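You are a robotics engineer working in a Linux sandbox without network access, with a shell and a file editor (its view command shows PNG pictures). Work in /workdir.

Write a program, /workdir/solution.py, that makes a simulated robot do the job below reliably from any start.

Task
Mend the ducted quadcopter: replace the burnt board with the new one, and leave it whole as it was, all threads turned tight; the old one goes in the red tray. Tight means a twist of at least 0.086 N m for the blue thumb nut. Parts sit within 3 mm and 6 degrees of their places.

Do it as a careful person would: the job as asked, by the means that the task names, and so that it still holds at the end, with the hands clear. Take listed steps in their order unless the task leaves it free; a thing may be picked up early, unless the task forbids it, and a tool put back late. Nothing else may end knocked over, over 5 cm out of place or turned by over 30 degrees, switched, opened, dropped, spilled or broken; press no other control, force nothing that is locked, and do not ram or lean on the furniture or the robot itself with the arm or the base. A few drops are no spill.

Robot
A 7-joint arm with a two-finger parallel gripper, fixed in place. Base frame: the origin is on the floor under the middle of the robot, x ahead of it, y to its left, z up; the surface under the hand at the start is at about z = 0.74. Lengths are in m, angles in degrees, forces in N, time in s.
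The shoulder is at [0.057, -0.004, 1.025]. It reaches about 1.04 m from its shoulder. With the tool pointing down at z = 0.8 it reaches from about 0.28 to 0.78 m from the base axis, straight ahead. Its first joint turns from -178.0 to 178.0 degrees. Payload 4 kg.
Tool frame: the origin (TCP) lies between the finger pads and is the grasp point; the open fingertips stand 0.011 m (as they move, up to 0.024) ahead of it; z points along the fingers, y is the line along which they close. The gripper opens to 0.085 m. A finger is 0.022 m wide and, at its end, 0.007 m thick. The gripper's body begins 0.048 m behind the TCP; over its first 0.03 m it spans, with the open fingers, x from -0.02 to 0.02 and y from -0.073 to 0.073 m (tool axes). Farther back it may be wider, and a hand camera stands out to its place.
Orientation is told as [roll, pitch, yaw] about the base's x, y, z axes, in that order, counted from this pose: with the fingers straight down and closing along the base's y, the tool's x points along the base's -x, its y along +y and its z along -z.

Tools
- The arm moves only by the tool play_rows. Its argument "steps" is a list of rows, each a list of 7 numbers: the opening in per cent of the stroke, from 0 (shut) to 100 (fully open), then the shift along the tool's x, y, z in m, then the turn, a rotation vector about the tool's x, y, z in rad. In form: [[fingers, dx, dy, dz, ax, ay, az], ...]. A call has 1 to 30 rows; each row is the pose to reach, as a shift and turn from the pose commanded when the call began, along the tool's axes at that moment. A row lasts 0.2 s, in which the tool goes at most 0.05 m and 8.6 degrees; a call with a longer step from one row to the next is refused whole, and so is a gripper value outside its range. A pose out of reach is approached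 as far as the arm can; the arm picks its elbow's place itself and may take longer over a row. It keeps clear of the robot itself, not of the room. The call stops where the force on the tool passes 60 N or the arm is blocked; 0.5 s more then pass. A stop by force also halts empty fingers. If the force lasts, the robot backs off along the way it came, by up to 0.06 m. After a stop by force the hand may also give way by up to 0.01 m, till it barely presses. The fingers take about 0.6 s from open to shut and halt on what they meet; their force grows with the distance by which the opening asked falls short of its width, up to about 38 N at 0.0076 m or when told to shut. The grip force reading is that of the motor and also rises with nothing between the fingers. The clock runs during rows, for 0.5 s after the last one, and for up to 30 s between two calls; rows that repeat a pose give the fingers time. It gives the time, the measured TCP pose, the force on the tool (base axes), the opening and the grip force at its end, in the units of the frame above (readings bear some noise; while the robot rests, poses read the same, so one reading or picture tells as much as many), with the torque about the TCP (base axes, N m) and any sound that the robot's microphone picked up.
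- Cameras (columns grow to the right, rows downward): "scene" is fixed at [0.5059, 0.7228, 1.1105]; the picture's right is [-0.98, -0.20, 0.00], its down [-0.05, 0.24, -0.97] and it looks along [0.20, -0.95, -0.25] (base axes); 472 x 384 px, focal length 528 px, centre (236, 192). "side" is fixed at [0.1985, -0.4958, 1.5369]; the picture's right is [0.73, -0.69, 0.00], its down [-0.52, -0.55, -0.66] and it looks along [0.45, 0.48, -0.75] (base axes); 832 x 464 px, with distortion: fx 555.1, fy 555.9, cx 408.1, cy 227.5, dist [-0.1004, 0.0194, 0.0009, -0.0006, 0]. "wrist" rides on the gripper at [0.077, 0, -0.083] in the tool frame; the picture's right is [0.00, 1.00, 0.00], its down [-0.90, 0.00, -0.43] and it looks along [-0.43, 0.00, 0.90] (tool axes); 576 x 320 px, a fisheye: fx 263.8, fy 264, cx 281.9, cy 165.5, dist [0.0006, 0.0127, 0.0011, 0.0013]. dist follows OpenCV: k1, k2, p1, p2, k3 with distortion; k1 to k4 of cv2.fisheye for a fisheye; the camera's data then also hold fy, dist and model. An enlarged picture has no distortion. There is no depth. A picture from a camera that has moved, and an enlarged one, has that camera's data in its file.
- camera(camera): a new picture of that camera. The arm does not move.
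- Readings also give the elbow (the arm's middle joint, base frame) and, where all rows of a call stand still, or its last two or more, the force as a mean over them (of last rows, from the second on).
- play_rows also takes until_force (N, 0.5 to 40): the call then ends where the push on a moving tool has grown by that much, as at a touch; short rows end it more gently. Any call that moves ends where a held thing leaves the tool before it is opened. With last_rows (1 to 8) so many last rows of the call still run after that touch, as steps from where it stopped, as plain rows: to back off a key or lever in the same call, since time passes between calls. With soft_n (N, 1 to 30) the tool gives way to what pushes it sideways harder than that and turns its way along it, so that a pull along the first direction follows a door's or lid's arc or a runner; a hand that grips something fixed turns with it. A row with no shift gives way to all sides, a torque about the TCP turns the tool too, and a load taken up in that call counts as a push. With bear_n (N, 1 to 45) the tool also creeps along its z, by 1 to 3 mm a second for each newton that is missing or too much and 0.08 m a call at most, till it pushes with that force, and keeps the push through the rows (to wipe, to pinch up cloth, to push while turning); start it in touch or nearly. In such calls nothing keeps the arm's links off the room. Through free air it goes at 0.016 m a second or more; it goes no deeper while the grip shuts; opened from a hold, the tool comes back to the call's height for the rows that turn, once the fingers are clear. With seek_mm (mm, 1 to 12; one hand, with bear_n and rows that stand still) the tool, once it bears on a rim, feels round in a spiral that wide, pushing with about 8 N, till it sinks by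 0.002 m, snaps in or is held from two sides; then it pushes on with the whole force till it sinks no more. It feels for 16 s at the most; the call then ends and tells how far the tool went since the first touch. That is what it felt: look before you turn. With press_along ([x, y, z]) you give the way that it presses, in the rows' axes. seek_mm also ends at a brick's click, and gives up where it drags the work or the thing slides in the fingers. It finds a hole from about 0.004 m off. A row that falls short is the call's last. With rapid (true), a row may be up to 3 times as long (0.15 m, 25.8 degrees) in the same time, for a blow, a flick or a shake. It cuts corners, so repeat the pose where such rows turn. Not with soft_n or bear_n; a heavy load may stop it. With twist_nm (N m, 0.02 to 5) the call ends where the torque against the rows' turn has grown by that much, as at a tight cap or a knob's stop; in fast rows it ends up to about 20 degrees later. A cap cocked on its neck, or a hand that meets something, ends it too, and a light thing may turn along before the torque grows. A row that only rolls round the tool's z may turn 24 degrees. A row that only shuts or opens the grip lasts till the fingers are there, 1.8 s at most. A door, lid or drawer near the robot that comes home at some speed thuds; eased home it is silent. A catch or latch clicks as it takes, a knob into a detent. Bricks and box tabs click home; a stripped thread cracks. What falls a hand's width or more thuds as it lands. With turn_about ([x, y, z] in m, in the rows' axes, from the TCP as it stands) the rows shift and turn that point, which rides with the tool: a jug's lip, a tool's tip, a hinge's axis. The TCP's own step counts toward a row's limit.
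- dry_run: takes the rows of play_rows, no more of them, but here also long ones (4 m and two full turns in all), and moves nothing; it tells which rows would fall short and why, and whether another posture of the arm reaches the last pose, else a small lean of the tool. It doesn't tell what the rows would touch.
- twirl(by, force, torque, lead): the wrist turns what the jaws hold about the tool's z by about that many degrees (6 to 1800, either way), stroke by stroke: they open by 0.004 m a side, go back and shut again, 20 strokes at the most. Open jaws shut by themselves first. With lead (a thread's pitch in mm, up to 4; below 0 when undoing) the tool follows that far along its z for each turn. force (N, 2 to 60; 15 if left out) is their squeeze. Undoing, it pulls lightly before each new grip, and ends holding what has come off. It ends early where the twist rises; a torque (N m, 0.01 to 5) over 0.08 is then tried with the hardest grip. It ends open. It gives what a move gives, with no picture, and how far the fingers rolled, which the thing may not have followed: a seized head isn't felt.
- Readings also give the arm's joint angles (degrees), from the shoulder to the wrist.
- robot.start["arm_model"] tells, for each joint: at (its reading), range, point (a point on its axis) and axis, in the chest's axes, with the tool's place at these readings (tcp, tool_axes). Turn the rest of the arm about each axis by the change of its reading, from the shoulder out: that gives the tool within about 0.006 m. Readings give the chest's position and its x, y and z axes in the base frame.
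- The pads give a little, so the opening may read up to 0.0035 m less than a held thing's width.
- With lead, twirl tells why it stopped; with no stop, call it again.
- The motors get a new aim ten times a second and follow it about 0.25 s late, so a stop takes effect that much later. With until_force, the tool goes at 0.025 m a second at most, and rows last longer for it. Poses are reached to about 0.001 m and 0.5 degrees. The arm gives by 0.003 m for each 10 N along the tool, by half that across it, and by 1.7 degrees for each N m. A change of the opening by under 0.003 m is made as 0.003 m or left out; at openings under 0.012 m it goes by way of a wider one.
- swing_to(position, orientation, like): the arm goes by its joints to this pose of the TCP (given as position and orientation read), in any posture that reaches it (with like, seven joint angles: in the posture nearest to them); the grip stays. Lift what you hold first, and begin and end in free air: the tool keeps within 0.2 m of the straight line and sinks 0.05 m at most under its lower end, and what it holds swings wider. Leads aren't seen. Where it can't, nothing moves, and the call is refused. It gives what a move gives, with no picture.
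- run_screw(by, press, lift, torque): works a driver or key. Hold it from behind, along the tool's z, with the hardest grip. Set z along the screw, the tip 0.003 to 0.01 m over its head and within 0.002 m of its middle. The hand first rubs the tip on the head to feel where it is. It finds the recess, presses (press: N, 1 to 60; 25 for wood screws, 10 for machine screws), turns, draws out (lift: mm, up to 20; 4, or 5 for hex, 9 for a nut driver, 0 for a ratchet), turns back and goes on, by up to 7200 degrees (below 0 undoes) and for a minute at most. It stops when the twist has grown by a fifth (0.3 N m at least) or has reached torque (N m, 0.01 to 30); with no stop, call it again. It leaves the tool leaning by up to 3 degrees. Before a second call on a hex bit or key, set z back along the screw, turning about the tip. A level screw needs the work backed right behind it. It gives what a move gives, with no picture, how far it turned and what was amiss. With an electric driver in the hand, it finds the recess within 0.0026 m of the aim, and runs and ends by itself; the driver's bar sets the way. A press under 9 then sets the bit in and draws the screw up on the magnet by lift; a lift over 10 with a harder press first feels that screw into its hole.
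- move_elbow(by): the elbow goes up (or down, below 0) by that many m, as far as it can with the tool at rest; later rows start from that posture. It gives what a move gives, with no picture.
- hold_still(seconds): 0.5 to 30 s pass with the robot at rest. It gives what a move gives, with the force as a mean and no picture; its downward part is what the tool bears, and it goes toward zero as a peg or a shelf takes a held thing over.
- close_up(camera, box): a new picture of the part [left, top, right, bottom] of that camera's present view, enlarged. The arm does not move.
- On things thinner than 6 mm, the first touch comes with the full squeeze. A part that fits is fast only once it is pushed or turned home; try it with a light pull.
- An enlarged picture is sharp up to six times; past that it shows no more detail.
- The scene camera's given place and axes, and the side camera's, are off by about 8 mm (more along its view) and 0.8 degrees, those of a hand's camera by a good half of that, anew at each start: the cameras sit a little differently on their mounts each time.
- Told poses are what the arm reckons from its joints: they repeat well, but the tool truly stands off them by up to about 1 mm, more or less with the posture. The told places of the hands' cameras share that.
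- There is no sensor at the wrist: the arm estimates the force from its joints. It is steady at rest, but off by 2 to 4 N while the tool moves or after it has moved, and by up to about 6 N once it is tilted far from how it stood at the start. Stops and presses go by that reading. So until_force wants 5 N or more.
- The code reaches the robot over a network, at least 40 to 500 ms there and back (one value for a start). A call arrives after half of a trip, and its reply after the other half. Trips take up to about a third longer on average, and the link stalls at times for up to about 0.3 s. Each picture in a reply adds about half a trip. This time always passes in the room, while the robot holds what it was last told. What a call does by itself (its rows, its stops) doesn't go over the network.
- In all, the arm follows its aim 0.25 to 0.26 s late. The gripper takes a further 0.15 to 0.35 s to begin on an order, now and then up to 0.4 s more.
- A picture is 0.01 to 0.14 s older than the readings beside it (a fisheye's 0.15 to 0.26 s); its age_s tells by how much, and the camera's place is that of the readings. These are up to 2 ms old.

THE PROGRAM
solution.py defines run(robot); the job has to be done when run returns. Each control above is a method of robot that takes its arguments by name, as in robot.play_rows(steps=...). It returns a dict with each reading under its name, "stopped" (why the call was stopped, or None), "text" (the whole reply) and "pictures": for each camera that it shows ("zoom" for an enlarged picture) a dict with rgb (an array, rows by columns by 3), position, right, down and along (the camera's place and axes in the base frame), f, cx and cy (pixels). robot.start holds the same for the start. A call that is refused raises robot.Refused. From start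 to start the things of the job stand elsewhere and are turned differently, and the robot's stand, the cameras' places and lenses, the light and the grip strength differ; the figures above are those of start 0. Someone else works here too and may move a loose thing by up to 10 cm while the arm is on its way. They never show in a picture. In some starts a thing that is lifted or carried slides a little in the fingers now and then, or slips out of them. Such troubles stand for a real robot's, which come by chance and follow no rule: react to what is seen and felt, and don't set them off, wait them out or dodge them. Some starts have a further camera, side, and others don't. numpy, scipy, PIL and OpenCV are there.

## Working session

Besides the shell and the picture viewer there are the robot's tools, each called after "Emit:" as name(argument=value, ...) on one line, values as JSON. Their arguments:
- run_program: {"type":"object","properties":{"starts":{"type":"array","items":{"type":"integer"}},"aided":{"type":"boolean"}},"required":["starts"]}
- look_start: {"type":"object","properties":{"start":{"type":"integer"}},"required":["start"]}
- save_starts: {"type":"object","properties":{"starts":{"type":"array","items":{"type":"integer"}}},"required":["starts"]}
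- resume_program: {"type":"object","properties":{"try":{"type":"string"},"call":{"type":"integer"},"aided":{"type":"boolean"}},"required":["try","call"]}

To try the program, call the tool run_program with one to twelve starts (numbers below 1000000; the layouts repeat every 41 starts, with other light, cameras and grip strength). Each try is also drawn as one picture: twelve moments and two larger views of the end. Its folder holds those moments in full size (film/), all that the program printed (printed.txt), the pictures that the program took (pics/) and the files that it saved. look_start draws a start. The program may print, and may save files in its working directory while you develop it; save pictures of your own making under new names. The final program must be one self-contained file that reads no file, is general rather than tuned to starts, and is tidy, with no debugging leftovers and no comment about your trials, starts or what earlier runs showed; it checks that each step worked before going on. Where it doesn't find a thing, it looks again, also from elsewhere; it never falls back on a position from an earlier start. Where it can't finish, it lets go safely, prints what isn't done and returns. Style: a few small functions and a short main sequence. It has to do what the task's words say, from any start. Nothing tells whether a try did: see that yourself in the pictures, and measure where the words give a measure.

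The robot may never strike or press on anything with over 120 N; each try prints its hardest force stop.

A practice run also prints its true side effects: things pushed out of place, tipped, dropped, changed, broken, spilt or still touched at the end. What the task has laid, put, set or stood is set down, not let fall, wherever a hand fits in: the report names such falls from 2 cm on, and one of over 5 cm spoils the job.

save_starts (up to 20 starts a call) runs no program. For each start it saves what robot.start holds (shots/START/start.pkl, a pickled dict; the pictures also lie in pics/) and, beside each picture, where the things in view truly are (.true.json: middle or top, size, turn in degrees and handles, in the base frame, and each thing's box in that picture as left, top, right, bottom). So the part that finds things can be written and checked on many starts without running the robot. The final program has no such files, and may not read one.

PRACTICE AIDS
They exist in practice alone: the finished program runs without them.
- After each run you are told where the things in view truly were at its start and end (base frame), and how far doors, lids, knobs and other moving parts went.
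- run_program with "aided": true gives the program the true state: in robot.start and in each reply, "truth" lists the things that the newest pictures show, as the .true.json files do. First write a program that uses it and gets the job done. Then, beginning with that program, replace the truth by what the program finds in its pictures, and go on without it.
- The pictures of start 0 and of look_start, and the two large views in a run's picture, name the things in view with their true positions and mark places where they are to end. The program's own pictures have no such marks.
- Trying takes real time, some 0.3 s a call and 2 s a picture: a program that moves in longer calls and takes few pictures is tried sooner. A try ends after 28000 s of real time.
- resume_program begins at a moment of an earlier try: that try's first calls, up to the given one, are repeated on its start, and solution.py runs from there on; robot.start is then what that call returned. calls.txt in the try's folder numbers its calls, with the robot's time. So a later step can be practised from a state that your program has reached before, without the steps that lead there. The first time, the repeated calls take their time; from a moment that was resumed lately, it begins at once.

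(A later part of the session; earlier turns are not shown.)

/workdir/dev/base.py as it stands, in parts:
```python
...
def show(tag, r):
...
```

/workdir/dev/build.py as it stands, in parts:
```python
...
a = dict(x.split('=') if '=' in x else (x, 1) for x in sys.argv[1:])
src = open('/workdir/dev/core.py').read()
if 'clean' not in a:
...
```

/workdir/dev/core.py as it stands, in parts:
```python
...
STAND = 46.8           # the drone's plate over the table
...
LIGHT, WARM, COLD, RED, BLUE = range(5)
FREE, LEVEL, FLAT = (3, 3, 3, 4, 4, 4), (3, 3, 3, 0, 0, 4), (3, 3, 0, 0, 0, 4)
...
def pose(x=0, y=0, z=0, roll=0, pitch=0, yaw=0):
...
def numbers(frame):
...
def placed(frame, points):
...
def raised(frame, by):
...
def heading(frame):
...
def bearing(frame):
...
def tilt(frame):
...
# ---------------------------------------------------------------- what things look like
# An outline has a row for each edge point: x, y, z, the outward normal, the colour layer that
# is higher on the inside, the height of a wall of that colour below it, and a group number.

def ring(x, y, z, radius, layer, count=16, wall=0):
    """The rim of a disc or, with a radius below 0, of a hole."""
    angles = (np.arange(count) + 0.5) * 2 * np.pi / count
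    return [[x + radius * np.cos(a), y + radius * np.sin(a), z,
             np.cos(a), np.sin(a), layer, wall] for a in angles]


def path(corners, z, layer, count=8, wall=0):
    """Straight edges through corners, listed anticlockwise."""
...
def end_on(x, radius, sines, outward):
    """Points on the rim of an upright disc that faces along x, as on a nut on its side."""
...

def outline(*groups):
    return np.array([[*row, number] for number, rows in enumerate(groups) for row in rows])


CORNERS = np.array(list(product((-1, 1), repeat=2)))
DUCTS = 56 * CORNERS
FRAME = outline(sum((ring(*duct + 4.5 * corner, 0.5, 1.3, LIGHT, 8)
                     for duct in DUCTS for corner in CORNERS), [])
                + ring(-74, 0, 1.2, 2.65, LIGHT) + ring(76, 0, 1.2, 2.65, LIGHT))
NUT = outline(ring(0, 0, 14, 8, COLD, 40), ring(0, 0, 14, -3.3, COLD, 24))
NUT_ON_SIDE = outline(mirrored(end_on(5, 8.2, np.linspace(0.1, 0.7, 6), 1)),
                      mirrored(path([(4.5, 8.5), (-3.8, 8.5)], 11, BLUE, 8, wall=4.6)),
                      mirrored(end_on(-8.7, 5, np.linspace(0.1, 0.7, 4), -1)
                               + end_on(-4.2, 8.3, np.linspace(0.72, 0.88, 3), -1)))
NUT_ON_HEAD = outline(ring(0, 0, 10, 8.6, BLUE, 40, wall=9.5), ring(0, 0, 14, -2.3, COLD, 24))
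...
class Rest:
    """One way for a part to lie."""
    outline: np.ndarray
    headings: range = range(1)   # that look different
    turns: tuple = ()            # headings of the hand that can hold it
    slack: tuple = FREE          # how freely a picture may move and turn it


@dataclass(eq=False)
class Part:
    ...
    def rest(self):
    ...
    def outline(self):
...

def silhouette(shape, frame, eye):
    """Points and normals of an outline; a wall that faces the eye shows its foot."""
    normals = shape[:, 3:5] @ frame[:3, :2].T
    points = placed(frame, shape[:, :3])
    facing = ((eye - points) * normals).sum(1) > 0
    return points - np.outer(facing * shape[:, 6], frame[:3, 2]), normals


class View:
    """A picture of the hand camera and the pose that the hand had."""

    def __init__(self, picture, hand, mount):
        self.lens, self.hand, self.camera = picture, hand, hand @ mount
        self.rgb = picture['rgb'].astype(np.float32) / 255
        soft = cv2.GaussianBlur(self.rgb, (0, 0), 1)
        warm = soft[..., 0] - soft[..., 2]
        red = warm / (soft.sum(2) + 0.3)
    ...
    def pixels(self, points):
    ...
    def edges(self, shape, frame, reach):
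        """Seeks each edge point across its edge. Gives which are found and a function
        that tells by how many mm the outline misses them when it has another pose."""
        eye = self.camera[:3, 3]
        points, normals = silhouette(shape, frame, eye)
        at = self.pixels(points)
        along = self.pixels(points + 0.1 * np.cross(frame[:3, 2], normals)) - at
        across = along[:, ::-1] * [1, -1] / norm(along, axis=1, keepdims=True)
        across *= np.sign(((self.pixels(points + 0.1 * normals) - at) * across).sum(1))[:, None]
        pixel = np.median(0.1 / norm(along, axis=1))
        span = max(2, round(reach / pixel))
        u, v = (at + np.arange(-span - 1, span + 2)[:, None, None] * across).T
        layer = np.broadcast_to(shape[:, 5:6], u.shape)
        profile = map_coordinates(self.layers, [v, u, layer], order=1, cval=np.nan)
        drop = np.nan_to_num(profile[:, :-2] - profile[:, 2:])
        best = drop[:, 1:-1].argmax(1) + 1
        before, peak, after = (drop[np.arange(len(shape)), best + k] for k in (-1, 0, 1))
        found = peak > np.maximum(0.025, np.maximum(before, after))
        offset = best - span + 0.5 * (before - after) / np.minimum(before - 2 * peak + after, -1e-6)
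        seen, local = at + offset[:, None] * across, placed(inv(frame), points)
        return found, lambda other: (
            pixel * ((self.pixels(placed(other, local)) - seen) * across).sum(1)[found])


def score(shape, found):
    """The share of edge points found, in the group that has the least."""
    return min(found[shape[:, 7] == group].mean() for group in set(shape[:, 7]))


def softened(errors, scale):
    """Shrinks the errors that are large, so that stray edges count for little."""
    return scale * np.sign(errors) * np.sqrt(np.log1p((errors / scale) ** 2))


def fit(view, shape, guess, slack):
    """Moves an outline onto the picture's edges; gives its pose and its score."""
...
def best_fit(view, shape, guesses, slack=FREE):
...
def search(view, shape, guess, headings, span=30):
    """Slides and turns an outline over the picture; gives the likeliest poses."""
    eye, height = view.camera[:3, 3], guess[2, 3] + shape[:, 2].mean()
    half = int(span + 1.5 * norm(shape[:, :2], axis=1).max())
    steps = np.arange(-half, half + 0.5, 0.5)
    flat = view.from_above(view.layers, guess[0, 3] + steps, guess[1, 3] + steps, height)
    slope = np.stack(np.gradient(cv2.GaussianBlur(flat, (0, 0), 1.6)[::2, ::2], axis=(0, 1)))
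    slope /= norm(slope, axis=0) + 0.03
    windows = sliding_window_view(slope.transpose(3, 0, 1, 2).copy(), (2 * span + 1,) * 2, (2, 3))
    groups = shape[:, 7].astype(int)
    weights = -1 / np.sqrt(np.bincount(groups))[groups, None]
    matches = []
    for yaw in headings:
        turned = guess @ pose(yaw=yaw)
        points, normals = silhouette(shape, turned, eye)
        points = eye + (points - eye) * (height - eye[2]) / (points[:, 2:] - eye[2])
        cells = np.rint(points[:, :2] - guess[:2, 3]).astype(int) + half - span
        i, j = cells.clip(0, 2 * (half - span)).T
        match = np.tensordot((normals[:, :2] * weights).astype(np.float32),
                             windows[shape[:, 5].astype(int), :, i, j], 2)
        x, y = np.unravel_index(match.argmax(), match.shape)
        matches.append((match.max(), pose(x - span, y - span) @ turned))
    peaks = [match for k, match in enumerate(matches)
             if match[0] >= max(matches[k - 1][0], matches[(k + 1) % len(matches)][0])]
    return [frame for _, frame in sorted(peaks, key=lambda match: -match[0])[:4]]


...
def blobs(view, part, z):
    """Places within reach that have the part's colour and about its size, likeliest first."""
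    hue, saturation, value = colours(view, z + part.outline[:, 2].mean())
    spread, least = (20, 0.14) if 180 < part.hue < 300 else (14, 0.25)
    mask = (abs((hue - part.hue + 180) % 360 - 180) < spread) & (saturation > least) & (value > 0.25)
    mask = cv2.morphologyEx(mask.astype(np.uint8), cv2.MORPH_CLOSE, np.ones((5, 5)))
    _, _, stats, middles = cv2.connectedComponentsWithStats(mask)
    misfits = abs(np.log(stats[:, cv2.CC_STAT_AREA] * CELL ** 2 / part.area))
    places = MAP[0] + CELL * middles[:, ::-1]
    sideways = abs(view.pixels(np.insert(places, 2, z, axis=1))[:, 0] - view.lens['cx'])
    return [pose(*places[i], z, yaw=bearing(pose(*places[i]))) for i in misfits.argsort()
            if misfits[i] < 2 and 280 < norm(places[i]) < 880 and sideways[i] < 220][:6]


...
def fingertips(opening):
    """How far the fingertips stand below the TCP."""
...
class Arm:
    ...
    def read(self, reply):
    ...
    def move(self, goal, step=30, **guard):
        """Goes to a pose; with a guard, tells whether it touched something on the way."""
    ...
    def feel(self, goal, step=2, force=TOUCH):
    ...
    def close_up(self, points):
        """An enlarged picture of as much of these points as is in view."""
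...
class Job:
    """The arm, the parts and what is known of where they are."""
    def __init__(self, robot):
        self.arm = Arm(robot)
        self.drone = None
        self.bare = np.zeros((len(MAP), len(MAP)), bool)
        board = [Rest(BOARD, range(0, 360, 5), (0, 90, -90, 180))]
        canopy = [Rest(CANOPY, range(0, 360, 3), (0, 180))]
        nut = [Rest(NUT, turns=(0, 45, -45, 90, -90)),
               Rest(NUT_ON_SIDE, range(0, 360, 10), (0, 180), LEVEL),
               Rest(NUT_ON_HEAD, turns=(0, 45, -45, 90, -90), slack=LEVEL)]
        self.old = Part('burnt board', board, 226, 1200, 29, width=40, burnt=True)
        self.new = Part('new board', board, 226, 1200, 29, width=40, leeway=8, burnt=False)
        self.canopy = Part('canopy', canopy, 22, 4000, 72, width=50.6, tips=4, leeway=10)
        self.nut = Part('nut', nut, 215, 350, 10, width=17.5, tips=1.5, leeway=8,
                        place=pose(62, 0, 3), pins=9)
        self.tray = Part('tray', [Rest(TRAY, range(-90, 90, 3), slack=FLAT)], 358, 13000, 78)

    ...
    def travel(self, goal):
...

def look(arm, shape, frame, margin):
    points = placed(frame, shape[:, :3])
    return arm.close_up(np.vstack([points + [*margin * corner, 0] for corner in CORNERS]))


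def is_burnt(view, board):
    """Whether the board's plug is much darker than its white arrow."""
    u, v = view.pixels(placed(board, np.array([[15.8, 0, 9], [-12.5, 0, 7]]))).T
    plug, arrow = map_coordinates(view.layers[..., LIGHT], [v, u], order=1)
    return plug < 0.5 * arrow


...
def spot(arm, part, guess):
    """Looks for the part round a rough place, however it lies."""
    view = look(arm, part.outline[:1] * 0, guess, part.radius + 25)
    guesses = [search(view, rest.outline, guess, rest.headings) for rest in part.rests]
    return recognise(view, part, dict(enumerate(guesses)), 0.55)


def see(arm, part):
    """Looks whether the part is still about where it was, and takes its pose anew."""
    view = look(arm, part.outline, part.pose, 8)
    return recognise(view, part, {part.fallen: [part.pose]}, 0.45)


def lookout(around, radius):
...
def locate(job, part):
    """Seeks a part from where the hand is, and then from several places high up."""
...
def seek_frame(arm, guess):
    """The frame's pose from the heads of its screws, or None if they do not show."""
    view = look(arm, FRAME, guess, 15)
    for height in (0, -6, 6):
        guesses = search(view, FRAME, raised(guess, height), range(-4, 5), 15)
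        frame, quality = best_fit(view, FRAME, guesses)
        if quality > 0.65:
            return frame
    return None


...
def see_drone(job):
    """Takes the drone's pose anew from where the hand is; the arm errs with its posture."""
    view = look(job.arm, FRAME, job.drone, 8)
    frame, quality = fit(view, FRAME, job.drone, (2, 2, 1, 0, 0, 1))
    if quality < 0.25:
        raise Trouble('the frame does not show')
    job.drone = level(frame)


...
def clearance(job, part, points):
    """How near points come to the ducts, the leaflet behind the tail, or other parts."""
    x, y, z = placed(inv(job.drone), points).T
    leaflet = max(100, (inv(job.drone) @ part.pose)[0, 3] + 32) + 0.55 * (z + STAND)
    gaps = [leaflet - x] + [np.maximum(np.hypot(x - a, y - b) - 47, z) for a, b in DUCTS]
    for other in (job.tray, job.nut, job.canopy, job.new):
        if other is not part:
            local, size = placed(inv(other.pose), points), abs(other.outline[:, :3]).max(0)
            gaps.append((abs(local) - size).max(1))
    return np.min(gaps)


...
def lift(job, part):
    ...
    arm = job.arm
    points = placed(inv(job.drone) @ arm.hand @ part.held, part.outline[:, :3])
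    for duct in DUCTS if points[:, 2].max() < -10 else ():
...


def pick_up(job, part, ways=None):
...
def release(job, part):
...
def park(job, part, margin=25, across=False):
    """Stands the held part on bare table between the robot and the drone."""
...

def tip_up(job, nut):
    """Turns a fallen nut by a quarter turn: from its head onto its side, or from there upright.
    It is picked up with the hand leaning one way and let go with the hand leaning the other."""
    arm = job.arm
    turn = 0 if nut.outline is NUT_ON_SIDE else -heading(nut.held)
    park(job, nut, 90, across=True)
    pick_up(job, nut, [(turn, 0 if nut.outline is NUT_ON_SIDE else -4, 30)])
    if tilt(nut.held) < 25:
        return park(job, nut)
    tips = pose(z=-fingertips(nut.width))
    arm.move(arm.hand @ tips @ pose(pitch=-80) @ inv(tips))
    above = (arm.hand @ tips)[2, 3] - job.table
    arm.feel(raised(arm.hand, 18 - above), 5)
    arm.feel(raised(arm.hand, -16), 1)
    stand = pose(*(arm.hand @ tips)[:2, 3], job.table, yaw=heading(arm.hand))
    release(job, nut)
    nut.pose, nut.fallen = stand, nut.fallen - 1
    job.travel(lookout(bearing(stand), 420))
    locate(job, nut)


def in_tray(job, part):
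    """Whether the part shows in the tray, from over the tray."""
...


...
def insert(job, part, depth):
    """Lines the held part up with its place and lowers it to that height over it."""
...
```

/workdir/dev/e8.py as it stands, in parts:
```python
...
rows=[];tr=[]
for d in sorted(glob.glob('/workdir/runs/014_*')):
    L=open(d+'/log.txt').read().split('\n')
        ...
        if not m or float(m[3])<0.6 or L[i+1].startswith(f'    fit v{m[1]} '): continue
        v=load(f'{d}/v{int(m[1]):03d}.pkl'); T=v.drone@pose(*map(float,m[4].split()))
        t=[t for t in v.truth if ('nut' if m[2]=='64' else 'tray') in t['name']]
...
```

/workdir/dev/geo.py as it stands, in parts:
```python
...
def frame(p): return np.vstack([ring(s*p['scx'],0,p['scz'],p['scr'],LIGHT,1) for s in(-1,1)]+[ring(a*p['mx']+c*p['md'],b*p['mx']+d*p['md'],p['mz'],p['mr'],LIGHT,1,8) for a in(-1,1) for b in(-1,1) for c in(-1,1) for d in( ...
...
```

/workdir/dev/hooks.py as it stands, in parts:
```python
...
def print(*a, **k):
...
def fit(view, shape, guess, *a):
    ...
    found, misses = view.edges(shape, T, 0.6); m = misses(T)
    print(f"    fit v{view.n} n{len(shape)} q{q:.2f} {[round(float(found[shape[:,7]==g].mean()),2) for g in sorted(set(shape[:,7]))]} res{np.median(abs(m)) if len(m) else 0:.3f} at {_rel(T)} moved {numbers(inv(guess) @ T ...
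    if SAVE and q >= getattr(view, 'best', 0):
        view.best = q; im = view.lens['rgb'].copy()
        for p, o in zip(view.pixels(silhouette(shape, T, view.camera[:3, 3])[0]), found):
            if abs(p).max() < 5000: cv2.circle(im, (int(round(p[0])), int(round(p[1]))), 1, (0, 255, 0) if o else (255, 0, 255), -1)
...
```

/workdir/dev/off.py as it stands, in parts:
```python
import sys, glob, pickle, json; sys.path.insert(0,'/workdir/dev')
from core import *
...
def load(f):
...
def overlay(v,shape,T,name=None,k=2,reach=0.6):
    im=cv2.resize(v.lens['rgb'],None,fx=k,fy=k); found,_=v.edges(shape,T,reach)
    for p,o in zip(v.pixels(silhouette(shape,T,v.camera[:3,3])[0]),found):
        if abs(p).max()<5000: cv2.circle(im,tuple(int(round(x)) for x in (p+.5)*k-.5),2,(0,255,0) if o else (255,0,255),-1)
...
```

```bash
cd /workdir; cat > dev/show.py <<'E'
import sys,re
d,a,b=sys.argv[1],int(sys.argv[2]),int(sys.argv[3]); keep=sys.argv[4] if len(sys.argv)>4 else 'msgh'
n=0
for l in open(f'/workdir/runs/{d}/log.txt'):
    m=re.match(r'  #(\d+)',l)
    if m: n=int(m[1])
    if not a<=n<=b: continue
    kind='m' if m or l.startswith('      >') else 'f' if l.startswith('    fit') else 'h' if l.startswith('   held') else 'g' if l.startswith('   grasp') else 's' if l.startswith('   ') else 't'
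    if kind in keep+'t':
        l=re.sub(r'(\.\d)\d',r'\1',l); l=re.sub(r' +',' ',l).replace('play_rows ','').replace("'until_force': 7, ",'U ').replace("'",'').replace('[ ','[').replace(' ]',']')
        l=re.sub(r'\{centre.*?(yaw.*?tilt: \d+).*',r'\1',l); l=re.sub(r' F\[.*?\]','',l)
        print((f'{n}' if kind in 'sgh' and 'm' not in keep else '')+l.rstrip()[:130])
E
python3 dev/show.py 016_start10 203 300 sgh | head -70
```

```text
tighten_nut: the part slipped out of the fingers
205 grasp nut [-3.8 0. 27.1 0. -9. 0.] clear -17.8 reach 66.2 twist 1
207 nut NOT seen rest0 yaw: 31.0, tilt: 54
207 nut NOT seen rest0 yaw: 31.0, tilt: 54
211 nut seen rest1 [508.3 72.8 740.9 0. 0. 163.] yaw: 31.0, tilt: 54
211 grasp nut [0. 0. 25.7 0. 0. 180.] clear 31.7 reach 260.1 twist -25
215 nut seen rest1 [509.1 72.9 743.5 0. 0. 160.7] yaw: 31.0, tilt: 54
217 nut seen rest1 [505.5 74.8 735.8 0. 0. 167.2] yaw: 31.0, tilt: 54
222 held [-0.8 -0.9 -28.2 -0. -0.2 -179.9] was [-0.8 -0.9 -28.2 -0. -0.2 -179.9] NOT seen
226 held [-0.8 -0.9 -28.2 -0. -0.2 -179.9] was [-0.8 -0.9 -28.2 -0. -0.2 -179.9] NOT seen
230 grasp nut [12.1 0. 28.0 0. 30. 0.] clear 47.6 reach 248.2 twist -89
233 nut NOT seen rest1 yaw: 144.0, tilt: 54
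233 nut NOT seen rest1 yaw: 144.0, tilt: 54
237 nut NOT seen rest1 yaw: 144.0, tilt: 54
237 nut NOT seen rest1 yaw: 144.0, tilt: 54
241 nut NOT seen rest1 yaw: 144.0, tilt: 54
241 nut NOT seen rest1 yaw: 144.0, tilt: 54
241 nut NOT seen rest1 yaw: 144.0, tilt: 54
246 nut seen rest1 [483.3 87.1 740.6 0. 0. 54.0] yaw: 144.0, tilt: 54
246 grasp nut [0. 0. 25.7 0. 0. 0.] clear 56.6 reach 281.1 twist 44
250 nut seen rest1 [484.7 91.7 748.5 0. 0. 50.5] yaw: 144.0, tilt: 54
252 nut seen rest1 [483.8 89.8 743.5 0. 0. 57.1] yaw: 144.0, tilt: 54
257 held [-0.3 -0. -26.2 -0.2 0.3 0.0] was [-0.3 -0. -26.2 -0.2 0.3 0.0] NOT seen
261 held [-6.8 -0.7 -36.3 -0.1 0.3 4.5] was [-0.3 -0. -26.2 -0.2 0.3 0.0]
265 grasp nut [0. 0. 25.7 0. 0. 0.] clear 27.1 reach 220.1 twist 5
267 nut NOT seen rest1 yaw: 111.0, tilt: 54
267 nut seen rest1 [553.9 85.5 747.0 0. 0. -149.2] yaw: 111.0, tilt: 54
267 grasp nut [0. 0. 25.7 0. 0. 180.] clear 24.0 reach 214.9 twist 22
272 nut seen rest1 [554.2 86.9 747.4 0. 0. -157.2] yaw: 111.0, tilt: 54
274 nut seen rest1 [551.3 85.0 739.7 0. 0. -154.5] yaw: 111.0, tilt: 54
279 held [-2.9 -0.7 -32.4 0. 0.1 -177.5] was [-0.2 -0.0 -26.7 -0. 0.1 179.8]
283 held [-3.2 -0.7 -32.8 0. 0.1 -177.6] was [-2.9 -0.7 -32.4 0. 0.1 -177.5]
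287 grasp nut [12.1 0. 28.0 0. 30. 0.] clear 45.6 reach 240.0 twist -86
290 nut NOT seen rest1 yaw: -159.0, tilt: 54
290 nut NOT seen rest1 yaw: -159.0, tilt: 54
294 nut NOT seen rest1 yaw: -159.0, tilt: 54
294 nut NOT seen rest1 yaw: -159.0, tilt: 54
298 nut seen rest1 [481.6 87.1 743.7 0. 0. -159.5] yaw: -159.0, tilt: 54
298 grasp nut [0. 0. 25.7 0. 0. 180.] clear 59.0 reach 282.7 twist 10
```

```bash
cd /workdir; cat > dev/ed.py <<'E'
class Ed:
    def __init__(s,f='/workdir/dev/core.py'): s.f=f; s.s=open(f).read()
    def rep(s,a,b,n=1):
        assert s.s.count(a)==n,(s.s.count(a),a); s.s=s.s.replace(a,b)
    def cut(s,start,end,new):
        i=s.s.index(start); j=s.s.index(end,i) if end else len(s.s); s.s=s.s[:i]+new+s.s[j:]
    def save(s): compile(s.s,s.f,'exec'); open(s.f,'w').write(s.s)
E
python3 - <<'E'
import sys; sys.path.insert(0,'/workdir/dev')
from ed import Ed
e=Ed(); rep,cut=e.rep,e.cut
cut("# An outline has a row","def ring(",'''
class Outline:
    """The edges of a thing, in groups that all have to show. A group has a row for each
    point: x, y, z, the outward normal, the colour layer that is higher on the inside, and
    the height of a wall of that colour below it."""

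    def __init__(self, *groups, lie=pose()):
        rows = np.array(sum(groups, []))
        self.points, self.up = placed(lie, rows[:, :3]), lie[:3, 2]
        self.normals = rows[:, 3:5] @ lie[:3, :2].T
        self.layers, self.walls = rows[:, 5].astype(int), rows[:, 6]
        self.groups = np.repeat(range(len(groups)), [len(group) for group in groups])

    def silhouette(self, frame, eye):
        """Points, normals and tangents; a wall that faces the eye shows its foot."""
        points, up = placed(frame, self.points), frame[:3, :3] @ self.up
        normals = self.normals @ frame[:3, :3].T
        facing = ((eye - points) * normals).sum(1) > 0
        return points - np.outer(facing * self.walls, up), normals, np.cross(up, normals)

    def score(self, found):
        """The share of points found, in the group that has the least."""
        return min(np.bincount(self.groups, found) / np.bincount(self.groups))


''')
cut("def outline(*groups):","CORNERS =","")
e.s=e.s.replace("= outline(","= Outline(")
cut("NUT = Outline(","NUT_ON_SIDE =",'''BORE = ring(0, 0, 14, -3.3, COLD, 24)
NUT = Outline(ring(0, 0, 14, 8, COLD, 40), BORE)
NUT_ASKEW = Outline(ring(0, 0, 14, 8.3, BLUE, 40, wall=9.2), BORE,
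                    lie=pose(-7.5, 0, 4.05, pitch=54))
''')
cut("def silhouette(shape","class View:","")
cut("def score(shape","def softened","")
rep('''        points, normals = silhouette(shape, frame, eye)
        at = self.pixels(points)
        along = self.pixels(points + 0.1 * np.cross(frame[:3, 2], normals)) - at
''','''        points, normals, tangents = shape.silhouette(frame, eye)
        at = self.pixels(points)
        along = self.pixels(points + 0.1 * tangents) - at
''')
rep("np.broadcast_to(shape[:, 5:6], u.shape)","np.broadcast_to(shape.layers[:, None], u.shape)")
rep("drop[np.arange(len(shape)), best + k]","drop[np.arange(len(at)), best + k]")
rep("score(shape, found)","shape.score(found)")
rep("shape[:, 2].mean()","shape.points[:, 2].mean()")
rep("norm(shape[:, :2], axis=1)","norm(shape.points[:, :2], axis=1)")
rep('''    groups = shape[:, 7].astype(int)
    weights = -1 / np.sqrt(np.bincount(groups))[groups, None]
''','''    weights = -1 / np.sqrt(np.bincount(shape.groups))[shape.groups, None]
''')
rep("points, normals = silhouette(shape, turned, eye)","points, normals, _ = shape.silhouette(turned, eye)")
rep("windows[shape[:, 5].astype(int), :, i, j]","windows[shape.layers, :, i, j]")
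rep("part.outline[:, 2].mean()","part.outline.points[:, 2].mean()")
cut("def look(arm","def is_burnt",'''def look(arm, points, frame, margin):
    """A close-up of these points of a thing, with a margin all round."""
    return arm.close_up(np.vstack([placed(frame, points) + [*margin * c, 0] for c in CORNERS]))


''')
rep("look(arm, part.outline[:1] * 0, guess","look(arm, np.zeros(3), guess")
rep("look(arm, part.outline, ","look(arm, part.outline.points, ",2)
rep("look(arm, FRAME, ","look(arm, FRAME.points, ")
rep("look(job.arm, FRAME, ","look(job.arm, FRAME.points, ")
rep("abs(other.outline[:, :3])","abs(other.outline.points)")
rep("part.outline[:, :3])","part.outline.points)")
rep("    outline: np.ndarray\n    headings","    outline: Outline\n    headings")
rep('''    slack: tuple = FREE          # how freely a picture may move and turn it
''','''    slack: tuple = FREE          # how freely a picture may move and turn it
    fall: float = 0              # how far it has tipped from upright, toward its x
''')
cut("        nut = [Rest(NUT,","        self.old =",'''        nut = [Rest(NUT, turns=(0, 45, -45, 90, -90)),
               Rest(NUT_ASKEW, range(0, 360, 10), (0, 180), LEVEL, 54),
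               Rest(NUT_ON_SIDE, range(0, 360, 10), (0, 180), LEVEL, 90),
               Rest(NUT_ON_HEAD, range(1), (0, 45, -45, 90, -90), LEVEL, 180)]
''')
cut("def tip_up(","def in_tray",'''def tip_up(job, nut):
    """Turns a fallen nut toward upright, by a quarter turn at most: it is picked up with
    the hand leaning one way and let go with the hand leaning the other."""
    arm, tips = job.arm, pose(z=-fingertips(nut.width))
    way = (-heading(nut.held), -4, 30) if nut.outline is NUT_ON_HEAD else (0, 0, 30)
    park(job, nut, 90, across=True)
    pick_up(job, nut, [way])
    if tilt(nut.held) < 25:
        return park(job, nut)
    arm.move(arm.hand @ tips @ pose(pitch=-min(80, nut.rest.fall)) @ inv(tips))
    arm.feel(raised(arm.hand, job.table + 18 - (arm.hand @ tips)[2, 3]), 5)
    arm.feel(raised(arm.hand, -18), 1)
    release(job, nut)
    job.travel(lookout(bearing(nut.pose), 420))
    locate(job, nut)


''')
e.save()
for f in ('hooks','off'):
    h=Ed(f'/workdir/dev/{f}.py')
    h.s=h.s.replace("silhouette(shape, T,","shape.silhouette(T,").replace("silhouette(shape,T,","shape.silhouette(T,").replace("n{len(shape)}","n{len(shape.points)}").replace("found[shape[:,7]==g]","found[shape.groups==g]").replace("sorted(set(shape[:,7]))","sorted(set(shape.groups))")
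    h.save()
E
cat >> dev/off.py <<'E'
def mid(v,dz=0):
    z=v.drone[2,3]-STAND+dz; h,w=v.rgb.shape[:2]; d=v.camera[:3,:3]@np.array([(w/2-v.lens['cx'])/v.lens['f'],(h/2-v.lens['cy'])/v.lens['f'],1]); p=v.camera[:3,3]+d*(z-v.camera[2,3])/d[2]
    return pose(*p,yaw=bearing(pose(*p)))
def crop(v,shape,T,r=16,size=250):
    im=overlay(v,shape,T,k=2); p=v.pixels(T[None,:3,3]+[0,0,9])[0]*2; s=int(2*r*v.lens['f']/norm(T[:3,3]-v.camera[:3,3]))
    im=cv2.copyMakeBorder(im,s,s,s,s,cv2.BORDER_CONSTANT); x,y=np.clip(p,0,[im.shape[1]-2*s,im.shape[0]-2*s]).astype(int)
    return cv2.resize(im[y:y+2*s,x:x+2*s],(size,size),interpolation=cv2.INTER_AREA)
E
python3 - <<'E'
import sys; sys.path.insert(0,'/workdir/dev')
from off import *
job=Job(FakeRobot); ims=[]
for f in sorted(glob.glob('/workdir/runs/016_start10/v*.pkl')):
    n=int(f[-7:-4])
    if not 205<n<330: continue
    v=load(f)
    if v.lens.get('model')=='fisheye': continue
    t=[t for t in v.truth or [] if 'nut' in t['name']]
    if not t or t[0]['centre'][2]>0.755: continue
    c=1000*np.array(t[0]['centre']); g=mid(v)
    if norm(g[:2,3]-c[:2])>30: continue
    r=[best_fit(v,R.outline,search(v,R.outline,g,R.headings),R.slack) for R in job.nut.rests]
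    print(n,t[0]['tilt'],[float(round(q,2)) for _,q in r],(numbers(r[1][0])[[0,1,2,5]]-[*c[:2],v.drone[2,3]-STAND,t[0]['yaw']]).round(0),int(v.hand[2,3]),end=' | ')
    ims.append(crop(v,NUT_ASKEW,r[1][0]))
Image.fromarray(np.vstack([np.hstack(ims[:6]),np.hstack(ims[6:12])])).save('/workdir/pics/lying.png')
E
```

```text
213 54 [0.35, 0.46, 0.57, 0.12] [  -0.   -3.   -3. -107.] 1040 | 216 54 [0.25, 0.58, 0.71, 0.1] [   0.   -2.   -1. -104.] 853 | 218 54 [0.22, 0.75, 0.62, 0.21] [  1.  -2.   1. -94.] 798 | 234 54 [0.33, 0.5, 0.38, 0.1] [   2.    0.    1. -267.] 853 | 236 54 [0.38, 0.42, 0.38, 0.12] [   1.    2.   -1. -262.] 853 | 240 54 [0.25, 0.5, 0.21, 0.1] [   1.   -0.   -1. -103.] 1040 | 243 54 [0.28, 0.54, 0.67, 0.04] [   1.    1.   -5. -102.] 1039 | 248 54 [0.38, 0.79, 0.67, 0.17] [   2.   -2.   -3. -103.] 1039 | 251 54 [0.62, 0.9, 0.67, 0.08] [   2.    1.   -1. -106.] 853 | 253 54 [0.72, 0.96, 0.71, 0.08] [   2.    0.   -1. -102.] 803 | 268 54 [0.12, 0.38, 0.64, 0.12] [  1.   0.  -1. -32.] 853 | 270 54 [0.12, 0.58, 0.58, 0.25] [   1.    0.   -1. -102.] 853 | 273 54 [0.25, 0.67, 0.75, 0.12] [   1.    0.   -1. -101.] 854 | 275 54 [0.21, 0.12, 0.71, 0.21] [   1.    0.   -0. -161.] 801 | 291 54 [0.29, 0.42, 0.43, 0.08] [-1.  1. -0. 94.] 854 | 293 54 [0.25, 0.54, 0.43, 0.25] [ -2.   4.  -2. 102.] 854 | 297 54 [0.21, 0.12, 0.21, 0.1] [-1. -1. -2. 56.] 1040 | 300 54 [0.12, 0.33, 0.58, 0.0] [ -1.   1.  -4. 258.] 1039 | 303 54 [0.25, 0.58, 0.79, 0.05] [ -1.   1.  -1. 257.] 854 | 305 54 [0.22, 0.71, 0.57, 0.17] [ -1.   2.  -0. 258.] 795 | 308 54 [0.08, 0.67, 0.71, 0.05] [ -1.   1.  -2. 256.] 854 | 310 54 [0.22, 0.67, 0.71, 0.25] [ -0.   1.  -1. 257.] 796 | 313 54 [0.25, 0.75, 0.79, 0.08] [ -1.   1.  -2. 256.] 854 | 315 54 [0.28, 0.67, 0.57, 0.29] [ -1.   1.  -0. 257.] 797 |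 318 54 [0.3, 0.75, 0.79, 0.05] [ -1.   1.  -2. 256.] 853 | 320 54 [0.28, 0.67, 0.79, 0.21] [ -1.   1.  -1. 257.] 795 | 323 54 [0.32, 0.67, 0.71, 0.08] [ -1.   1.  -2. 256.] 854 | 325 54 [0.28, 0.67, 0.58, 0.21] [ -0.   1.   0. 257.] 796 | 328 54 [0.3, 0.62, 0.71, 0.1] [ -1.   1.  -2. 256.] 853 | 
```

View /workdir/pics/lying.png

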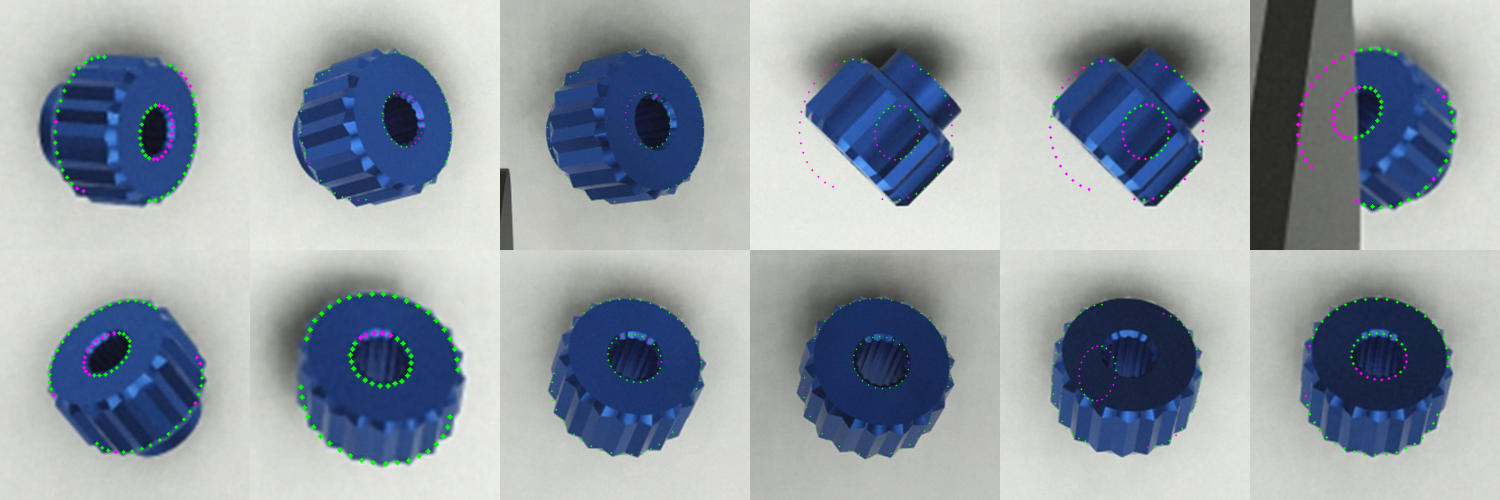

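```bash
cd /workdir; python3 - <<'E'
import sys; sys.path.insert(0,'/workdir/dev')
from ed import Ed
e=Ed(); rep,cut=e.rep,e.cut
cut("    def __init__(self, *groups, lie","    def score(",'''    def __init__(self, *groups):
        rows = np.array(sum(groups, []))
        self.points, self.normals = rows[:, :3], rows[:, 3:5]
        self.layers, self.walls = rows[:, 5].astype(int), rows[:, 6]
        self.groups = np.repeat(range(len(groups)), [len(group) for group in groups])

    def silhouette(self, frame, eye):
        """Points, normals and tangents; a wall that faces the eye shows its foot."""
        points, normals, up = placed(frame, self.points), self.normals @ frame[:3, :2].T, frame[:3, 2]
        facing = ((eye - points) * normals).sum(1) > 0
        return points - np.outer(facing * self.walls, up), normals, np.cross(up, normals)

''')
rep('''def ring(x, y''','''class FallenNut(Outline):
    """The nut's bare silhouette when it has tipped over by that angle."""
    SECTORS = 48

    def __init__(self, fall):
        heights = np.linspace(0, 14, 57)
        radii = np.interp(heights, [4.6, 4.8, 5.5, 13.3, 14], [5, 8.2, 8.7, 8.7, 8.1])
        super().__init__(*(ring(0, 0, z - 9.4, radius, BLUE, 90) for z, radius in zip(heights, radii)))
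        self.points = placed(pose(pitch=fall), self.points)
        self.points[:, 2] -= self.points[:, 2].min()
        self.layers, self.groups = np.full(self.SECTORS, BLUE), np.arange(self.SECTORS) // 16

    def silhouette(self, frame, eye):
        points = placed(frame, self.points)
        ray = unit(eye - points.mean(0))
        side = unit(np.cross(ray, frame[:3, 0]))
        flat = (points - points.mean(0)) @ (side + 1j * np.cross(ray, side))
        sectors = np.rint(np.angle(flat) * self.SECTORS / (2 * np.pi)) % self.SECTORS
        edge = points[np.ravel(maximum_position(abs(flat), sectors, range(self.SECTORS)))]
        normals = unit(np.cross(np.roll(edge, -1, 0) - np.roll(edge, 1, 0), ray))
        return edge, normals, np.cross(ray, normals)


def ring(x, y''')
rep("import map_coordinates","import map_coordinates, maximum_position")
rep("def placed(",'''def unit(vectors):
    return vectors / norm(vectors, axis=-1, keepdims=True)


def placed(''')
cut("def end_on(","def mirrored","")
cut("BORE = ring","SHELL =","NUT = Outline(ring(0, 0, 14, 8, COLD, 40), ring(0, 0, 14, -3.3, COLD, 24))\n")
cut("        nut = [Rest(NUT,","        self.old =",'''        nut = [Rest(NUT, turns=ANY_WAY),
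               Rest(FallenNut(54), range(0, 360, 10), (0, 180), FLAT),
               Rest(FallenNut(90), range(0, 360, 10), (0, 180), FLAT),
               Rest(FallenNut(180), range(1), ANY_WAY, FLAT)]
''')
rep("    fall: float = 0              # how far it has tipped from upright, toward its x\n","")
rep("FREE, LEVEL, FLAT =","ANY_WAY = (0, 45, -45, 90, -90)\nFREE, LEVEL, FLAT =")
e.save()
E
cat > dev/t_nut.py <<'E'
import sys; sys.path.insert(0,'/workdir/dev')
from off import *
import time
job=Job(FakeRobot); ims=[]; t0=time.time(); k=0
for run,a,b in eval(sys.argv[1]):
  for f in sorted(glob.glob(f'/workdir/runs/{run}/v*.pkl')):
    n=int(f[-7:-4])
    if not a<n<b: continue
    v=load(f)
    if v.lens.get('model')=='fisheye': continue
    t=[t for t in v.truth or [] if 'nut' in t['name']]
    if not t or t[0]['centre'][2]>0.755: continue
    c=1000*np.array(t[0]['centre']); g=mid(v); k+=1
    r=[best_fit(v,R.outline,search(v,R.outline,g,R.headings),R.slack) for R in job.nut.rests]
    w=1+np.argmax([q for _,q in r[1:]]); e=numbers(r[w][0])[[0,1,5]]-[*c[:2],t[0]['yaw']-90]; e[2]=(e[2]+180)%360-180
    if norm(g[:2,3]-c[:2])>30: print(n,'none',[int(100*q) for _,q in r],end=' | '); continue
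    print(n,f"t{t[0]['tilt']}",[int(100*q) for _,q in r],f'up{tilt(r[0][0]):.0f}',e.round(0).astype(int).tolist(),end=' | ')
    ims.append(crop(v,job.nut.rests[w].outline,r[w][0]))
print((time.time()-t0)/k)
ims=ims+[ims[0]*0]*12
Image.fromarray(np.vstack([np.hstack(ims[:6]),np.hstack(ims[6:12])])).save('/workdir/pics/lying.png')
E
python3 dev/t_nut.py "[('016_start10',205,312),('014_start7',176,235)]"
```

```text
208 none [0, 0, 0, 0] | 210 none [37, 37, 31, 12] | 213 t54 [35, 100, 56, 56] up3 [1, -2, -12] | 216 t54 [25, 93, 68, 68] up3 [1, -2, -16] | 218 t54 [22, 100, 68, 37] up3 [1, -2, -15] | 234 t54 [33, 87, 25, 12] up14 [1, 2, -12] | 236 t54 [37, 93, 37, 18] up12 [1, 2, -13] | 239 none [20, 18, 31, 6] | 240 t54 [25, 31, 18, 31] up3 [2, -1, 71] | 243 t54 [27, 100, 56, 68] up1 [2, 1, -17] | 244 none [40, 25, 37, 6] | 245 none [37, 0, 0, 0] | 248 t54 [37, 81, 43, 50] up7 [3, -1, -13] | 251 t54 [62, 93, 68, 75] up14 [2, 1, -11] | 253 t54 [72, 87, 62, 68] up8 [2, 0, -7] | 268 t54 [12, 93, 62, 75] up1 [1, 0, -12] | 270 t54 [12, 93, 56, 87] up2 [1, 0, -12] | 273 t54 [25, 93, 56, 56] up3 [2, 0, -12] | 275 t54 [20, 100, 68, 43] up6 [1, 0, -14] | 291 t54 [29, 87, 43, 43] up3 [-1, 3, -11] | 293 t54 [25, 87, 43, 37] up5 [-1, 3, -12] | 296 none [25, 18, 25, 12] | 297 t54 [20, 12, 25, 6] up5 [-1, 0, 4] | 300 t54 [12, 100, 50, 37] up0 [0, 1, -16] | 303 t54 [25, 100, 68, 87] up3 [0, 1, -14] | 305 t54 [22, 93, 68, 62] up4 [0, 2, -19] | 308 t54 [8, 93, 68, 81] up5 [0, 1, -11] | 310 t54 [22, 93, 68, 81] up1 [0, 1, -19] | 178 none [25, 12, 25, 12] | 179 none [20, 25, 37, 6] | 182 none [32, 18, 12, 0] | 183 t90 [40, 31, 50, 43] up1 [1, 2, 0] | 186 t90 [25, 43, 56, 56] up1 [1, 2, -1] | 187 none [20, 50, 50, 50] | 188 none [40, 25, 25, 0] | 191 none [40, 31, 31, 18] | 192 t90 [54, 50, 100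, 50] up6 [1, 2, 0] | 195 t90 [30, 68, 93, 43] up4 [-1, 3, -1] | 196 none [8, 25, 31, 12] | 199 none [16, 25, 25, 12] | 200 t90 [29, 50, 93, 68] up16 [0, 3, 0] | 205 none [8, 6, 0, 0] | 209 none [29, 6, 31, 12] | 210 none [15, 31, 37, 6] | 213 none [32, 31, 18, 6] | 214 t90 [37, 31, 50, 50] up1 [0, 2, 0] | 217 t90 [17, 50, 100, 56] up3 [1, 1, -1] | 218 none [33, 50, 50, 50] | 221 none [0, 0, 0, 0] | 223 none [25, 31, 25, 6] | 224 none [22, 12, 12, 6] | 227 none [12, 12, 31, 6] | 228 none [22, 37, 31, 6] | 231 none [27, 31, 12, 6] | 232 t90 [42, 31, 50, 43] up2 [0, 2, 0] | 0.5863740834322843
```

```bash
cd /workdir; python3 dev/t_nut.py "[('014_start7',182,187),('014_start7',191,201),('016_start10',233,237),('016_start10',250,254)]" >/dev/null
```

```text
(no output)
```

View /workdir/pics/lying.png

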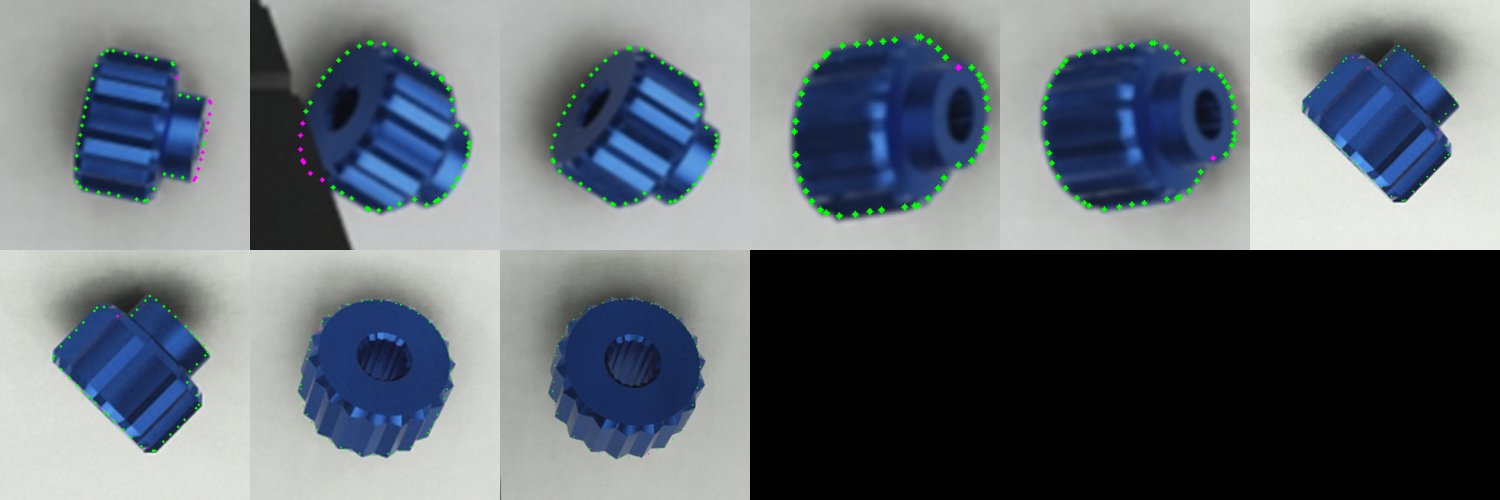

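```bash
cd /workdir; python3 - <<'E'
import sys; sys.path.insert(0,'/workdir/dev')
from ed import Ed
e=Ed(); rep,cut=e.rep,e.cut
rep("ring(0, 0, 14, -3.3, COLD, 24))\n","ring(0, 0, 14, -3.3, COLD, 24),\n              ring(0, 0, 13.3, 8.6, BLUE, 24, wall=7.9))\n")
rep("np.arange(self.SECTORS) // 16","np.zeros(self.SECTORS, int)")
e.save()
E
python3 dev/t_nut.py "[('016_start10',205,312),('014_start7',176,235)]" | sed 's/up[0-9]* \[[^]]*\]//g'
python3 - <<'E'
import sys,re; sys.path.insert(0,'/workdir/dev')
from off import *
OLD=Outline(ring(0, 0, 14, 8, COLD, 40), ring(0, 0, 14, -3.3, COLD, 24))
for d in sorted(glob.glob('/workdir/runs/014_*')):
    out=[]; seen=set()
    for l in open(d+'/log.txt'):
        m=re.match(r'    fit v(\d+) n64 q(\S+).* at \[(.*?)\] moved',l)
        if m and float(m[2])>=0.47 and m[1] not in seen:
            seen.add(m[1]); v=load(f'{d}/v{int(m[1]):03d}.pkl'); T=v.drone@pose(*map(float,m[3].split()))
            A,qa=fit(v,OLD,T,FREE); B,qb=fit(v,NUT,T,FREE); f,_=v.edges(NUT,B,0.6); g=np.bincount(NUT.groups,f)/np.bincount(NUT.groups)
            dd=numbers(inv(T)@B); out.append(f'{qa:.1f}/{qb:.1f}({g[2]:.1f}) {np.hypot(*dd[:2]):.1f},{dd[2]:.1f},{tilt(B):.0f}°')
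    print(d[-7:],' | '.join(out[:7]))
E
```

```text
208 none [0, 16, 27, 10] | 210 none [25, 60, 54, 33] | 213 t54 [8, 100, 66, 85]  | 216 t54 [20, 97, 77, 89]  | 218 t54 [37, 100, 70, 72]  | 234 t54 [29, 93, 50, 52]  | 236 t54 [25, 97, 60, 52]  | 239 none [20, 35, 52, 10] | 240 t54 [8, 60, 41, 47]  | 243 t54 [27, 100, 68, 85]  | 244 none [25, 43, 54, 22] | 245 none [16, 27, 16, 16] | 248 t54 [25, 83, 58, 66]  | 251 t54 [45, 97, 75, 83]  | 253 t54 [37, 95, 81, 81]  | 268 t54 [12, 97, 70, 89]  | 270 t54 [12, 97, 68, 95]  | 273 t54 [25, 95, 64, 79]  | 275 t54 [16, 100, 75, 68]  | 291 t54 [25, 91, 62, 54]  | 293 t54 [33, 93, 62, 58]  | 296 none [8, 35, 41, 16] | 297 t54 [20, 58, 50, 31]  | 300 t54 [8, 100, 62, 68]  | 303 t54 [25, 100, 79, 89]  | 305 t54 [20, 97, 75, 85]  | 308 t54 [4, 97, 77, 89]  | 310 t54 [8, 97, 72, 89]  | 178 none [16, 31, 56, 18] | 179 none [37, 45, 47, 45] | 182 none [16, 37, 39, 8] | 183 t90 [16, 56, 77, 56]  | 186 t90 [25, 56, 85, 66]  | 187 none [16, 75, 72, 66] | 188 none [12, 35, 43, 31] | 191 none [25, 37, 50, 29] | 192 t90 [41, 64, 100, 58]  | 195 t90 [33, 75, 97, 70]  | 196 none [8, 43, 54, 31] | 199 none [16, 31, 52, 27] | 200 t90 [37, 64, 97, 70]  | 205 none [0, 16, 22, 14] | 209 none [4, 25, 54, 18] | 210 none [37, 41, 54, 35] | 213 none [33, 41, 43, 16] | 214 t90 [16, 56, 75, 62]  | 217 t90 [33, 62, 100, 60]  | 218 none [25, 72, 64, 66] | 221 none [0, 14, 14, 8] | 223 none [12, 39, 39, 25] | 224 none [4, 39, 35, 22] | 227 none [12, 27, 56, 14] | 228 none [37, 58, 50, 41] | 231 none [29, 39, 41, 10] | 232 t90 [20, 56, 77, 58]  | 0.6334481195970015
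start10 0.9/0.8(0.8) 0.6,0.5,1° | 1.0/1.0(1.0) 0.1,-0.2,1° | 0.9/0.9(1.0) 0.1,-0.3,1° | 0.9/0.8(0.8) 0.8,-1.1,1° | 1.0/0.8(0.8) 0.8,-1.1,1° | 1.0/1.0(1.0) 0.1,0.0,0°
start11 0.9/0.9(0.9) 0.7,0.6,1° | 1.0/1.0(1.0) 0.5,0.8,1° | 0.8/0.8(1.0) 0.4,0.3,1° | 0.7/0.7(0.9) 0.3,0.2,0° | 0.9/0.8(0.8) 0.3,0.4,0° | 1.0/1.0(1.0) 0.5,0.6,1°
start13 0.8/0.8(0.9) 0.3,-0.2,1° | 1.0/1.0(1.0) 0.8,1.2,1° | 0.9/0.9(1.0) 0.7,0.8,1° | 0.7/0.7(0.9) 0.3,0.2,0° | 0.8/0.8(0.9) 0.4,0.4,0° | 1.0/1.0(1.0) 0.5,0.6,1°
start14 0.9/0.8(0.8) 2.1,2.3,1° | 1.0/1.0(1.0) 0.5,0.9,1° | 1.0/1.0(1.0) 0.5,0.6,1° | 0.9/0.8(0.8) 0.7,0.7,0° | 0.8/0.7(0.8) 2.4,2.8,1° | 0.8/0.7(0.7) 2.2,2.5,0° | 1.0/1.0(1.0) 0.6,0.8,1°
start15 0.6/0.6(0.9) 0.7,0.8,0° | 0.8/0.6(0.9) 0.3,0.5,1° | 0.7/0.7(1.0) 1.0,1.2,1° | 0.7/0.6(0.8) 0.4,0.4,0° | 0.7/0.7(0.8) 0.5,0.6,0° | 0.8/0.8(1.0) 1.0,1.4,1°
start16 0.9/0.8(0.8) 1.1,1.1,1° | 1.0/1.0(1.0) 0.4,0.8,0° | 0.8/0.8(1.0) 0.6,0.6,1° | 0.9/0.8(0.8) 0.1,-0.2,0° | 1.0/0.8(0.8) 0.1,-0.1,0° | 1.0/1.0(1.0) 1.3,2.0,0°
start18 0.9/0.7(0.7) 0.7,1.9,1° | 1.0/1.0(1.0) 0.6,0.9,1° | 1.0/1.0(1.0) 0.5,0.5,1° | 1.0/0.8(0.8) 0.1,-0.1,0° | 1.0/0.8(0.8) 0.1,0.2,0° | 1.0/1.0(1.0) 1.0,1.5,0°
start19 0.9/0.7(0.7) 4.1,4.8,1° | 1.0/0.9(0.9) 0.6,1.0,1° | 1.0/1.0(1.0) 1.3,2.3,1° | 1.0/1.0(1.0) 0.7,1.4,1° | 0.9/0.9(0.9) 1.0,1.2,1° | 0.9/0.8(0.7) 1.1,1.3,0° | 1.0/0.7(0.7) 2.0,2.7,1°
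start27 1.0/0.9(0.9) 0.1,-0.1,0° | 1.0/1.0(1.0) 0.5,0.6,1° | 0.9/0.9(1.0) 0.5,0.3,1° | 0.9/0.9(0.9) 0.2,0.1,0° | 0.9/0.9(0.9) 0.1,0.0,0° | 1.0/1.0(1.0) 0.9,1.3,1°
_start5 0.7/0.7(0.9) 0.3,0.3,1° | 1.0/1.0(1.0) 0.4,0.4,1° | 0.9/0.9(1.0) 0.4,0.3,1° | 0.8/0.8(0.9) 0.3,-0.5,0° | 0.8/0.8(0.9) 0.3,-0.4,1° | 1.0/1.0(1.0) 0.7,0.9,0°
_start7 0.7/0.7(0.8) 1.8,2.0,1° | 1.0/1.0(1.0) 0.5,0.8,1° | 0.8/0.8(0.9) 0.8,0.9,1° | 0.7/0.7(0.8) 0.3,0.2,0° | 0.2/0.2(0.5) 2.8,-1.0,16° | 0.4/0.2(0.1) 0.2,-0.6,1° | 0.5/0.5(0.5) 2.6,-4.2,6°
_start8 0.8/0.8(0.8) 1.0,1.1,1° | 0.9/0.9(1.0) 0.3,0.4,1° | 0.8/0.8(1.0) 0.5,0.5,1° | 0.8/0.7(0.8) 0.4,-0.5,0° | 1.0/0.8(0.8) 0.2,-0.3,0° | 1.0/0.9(0.9) 0.6,0.7,1°
```

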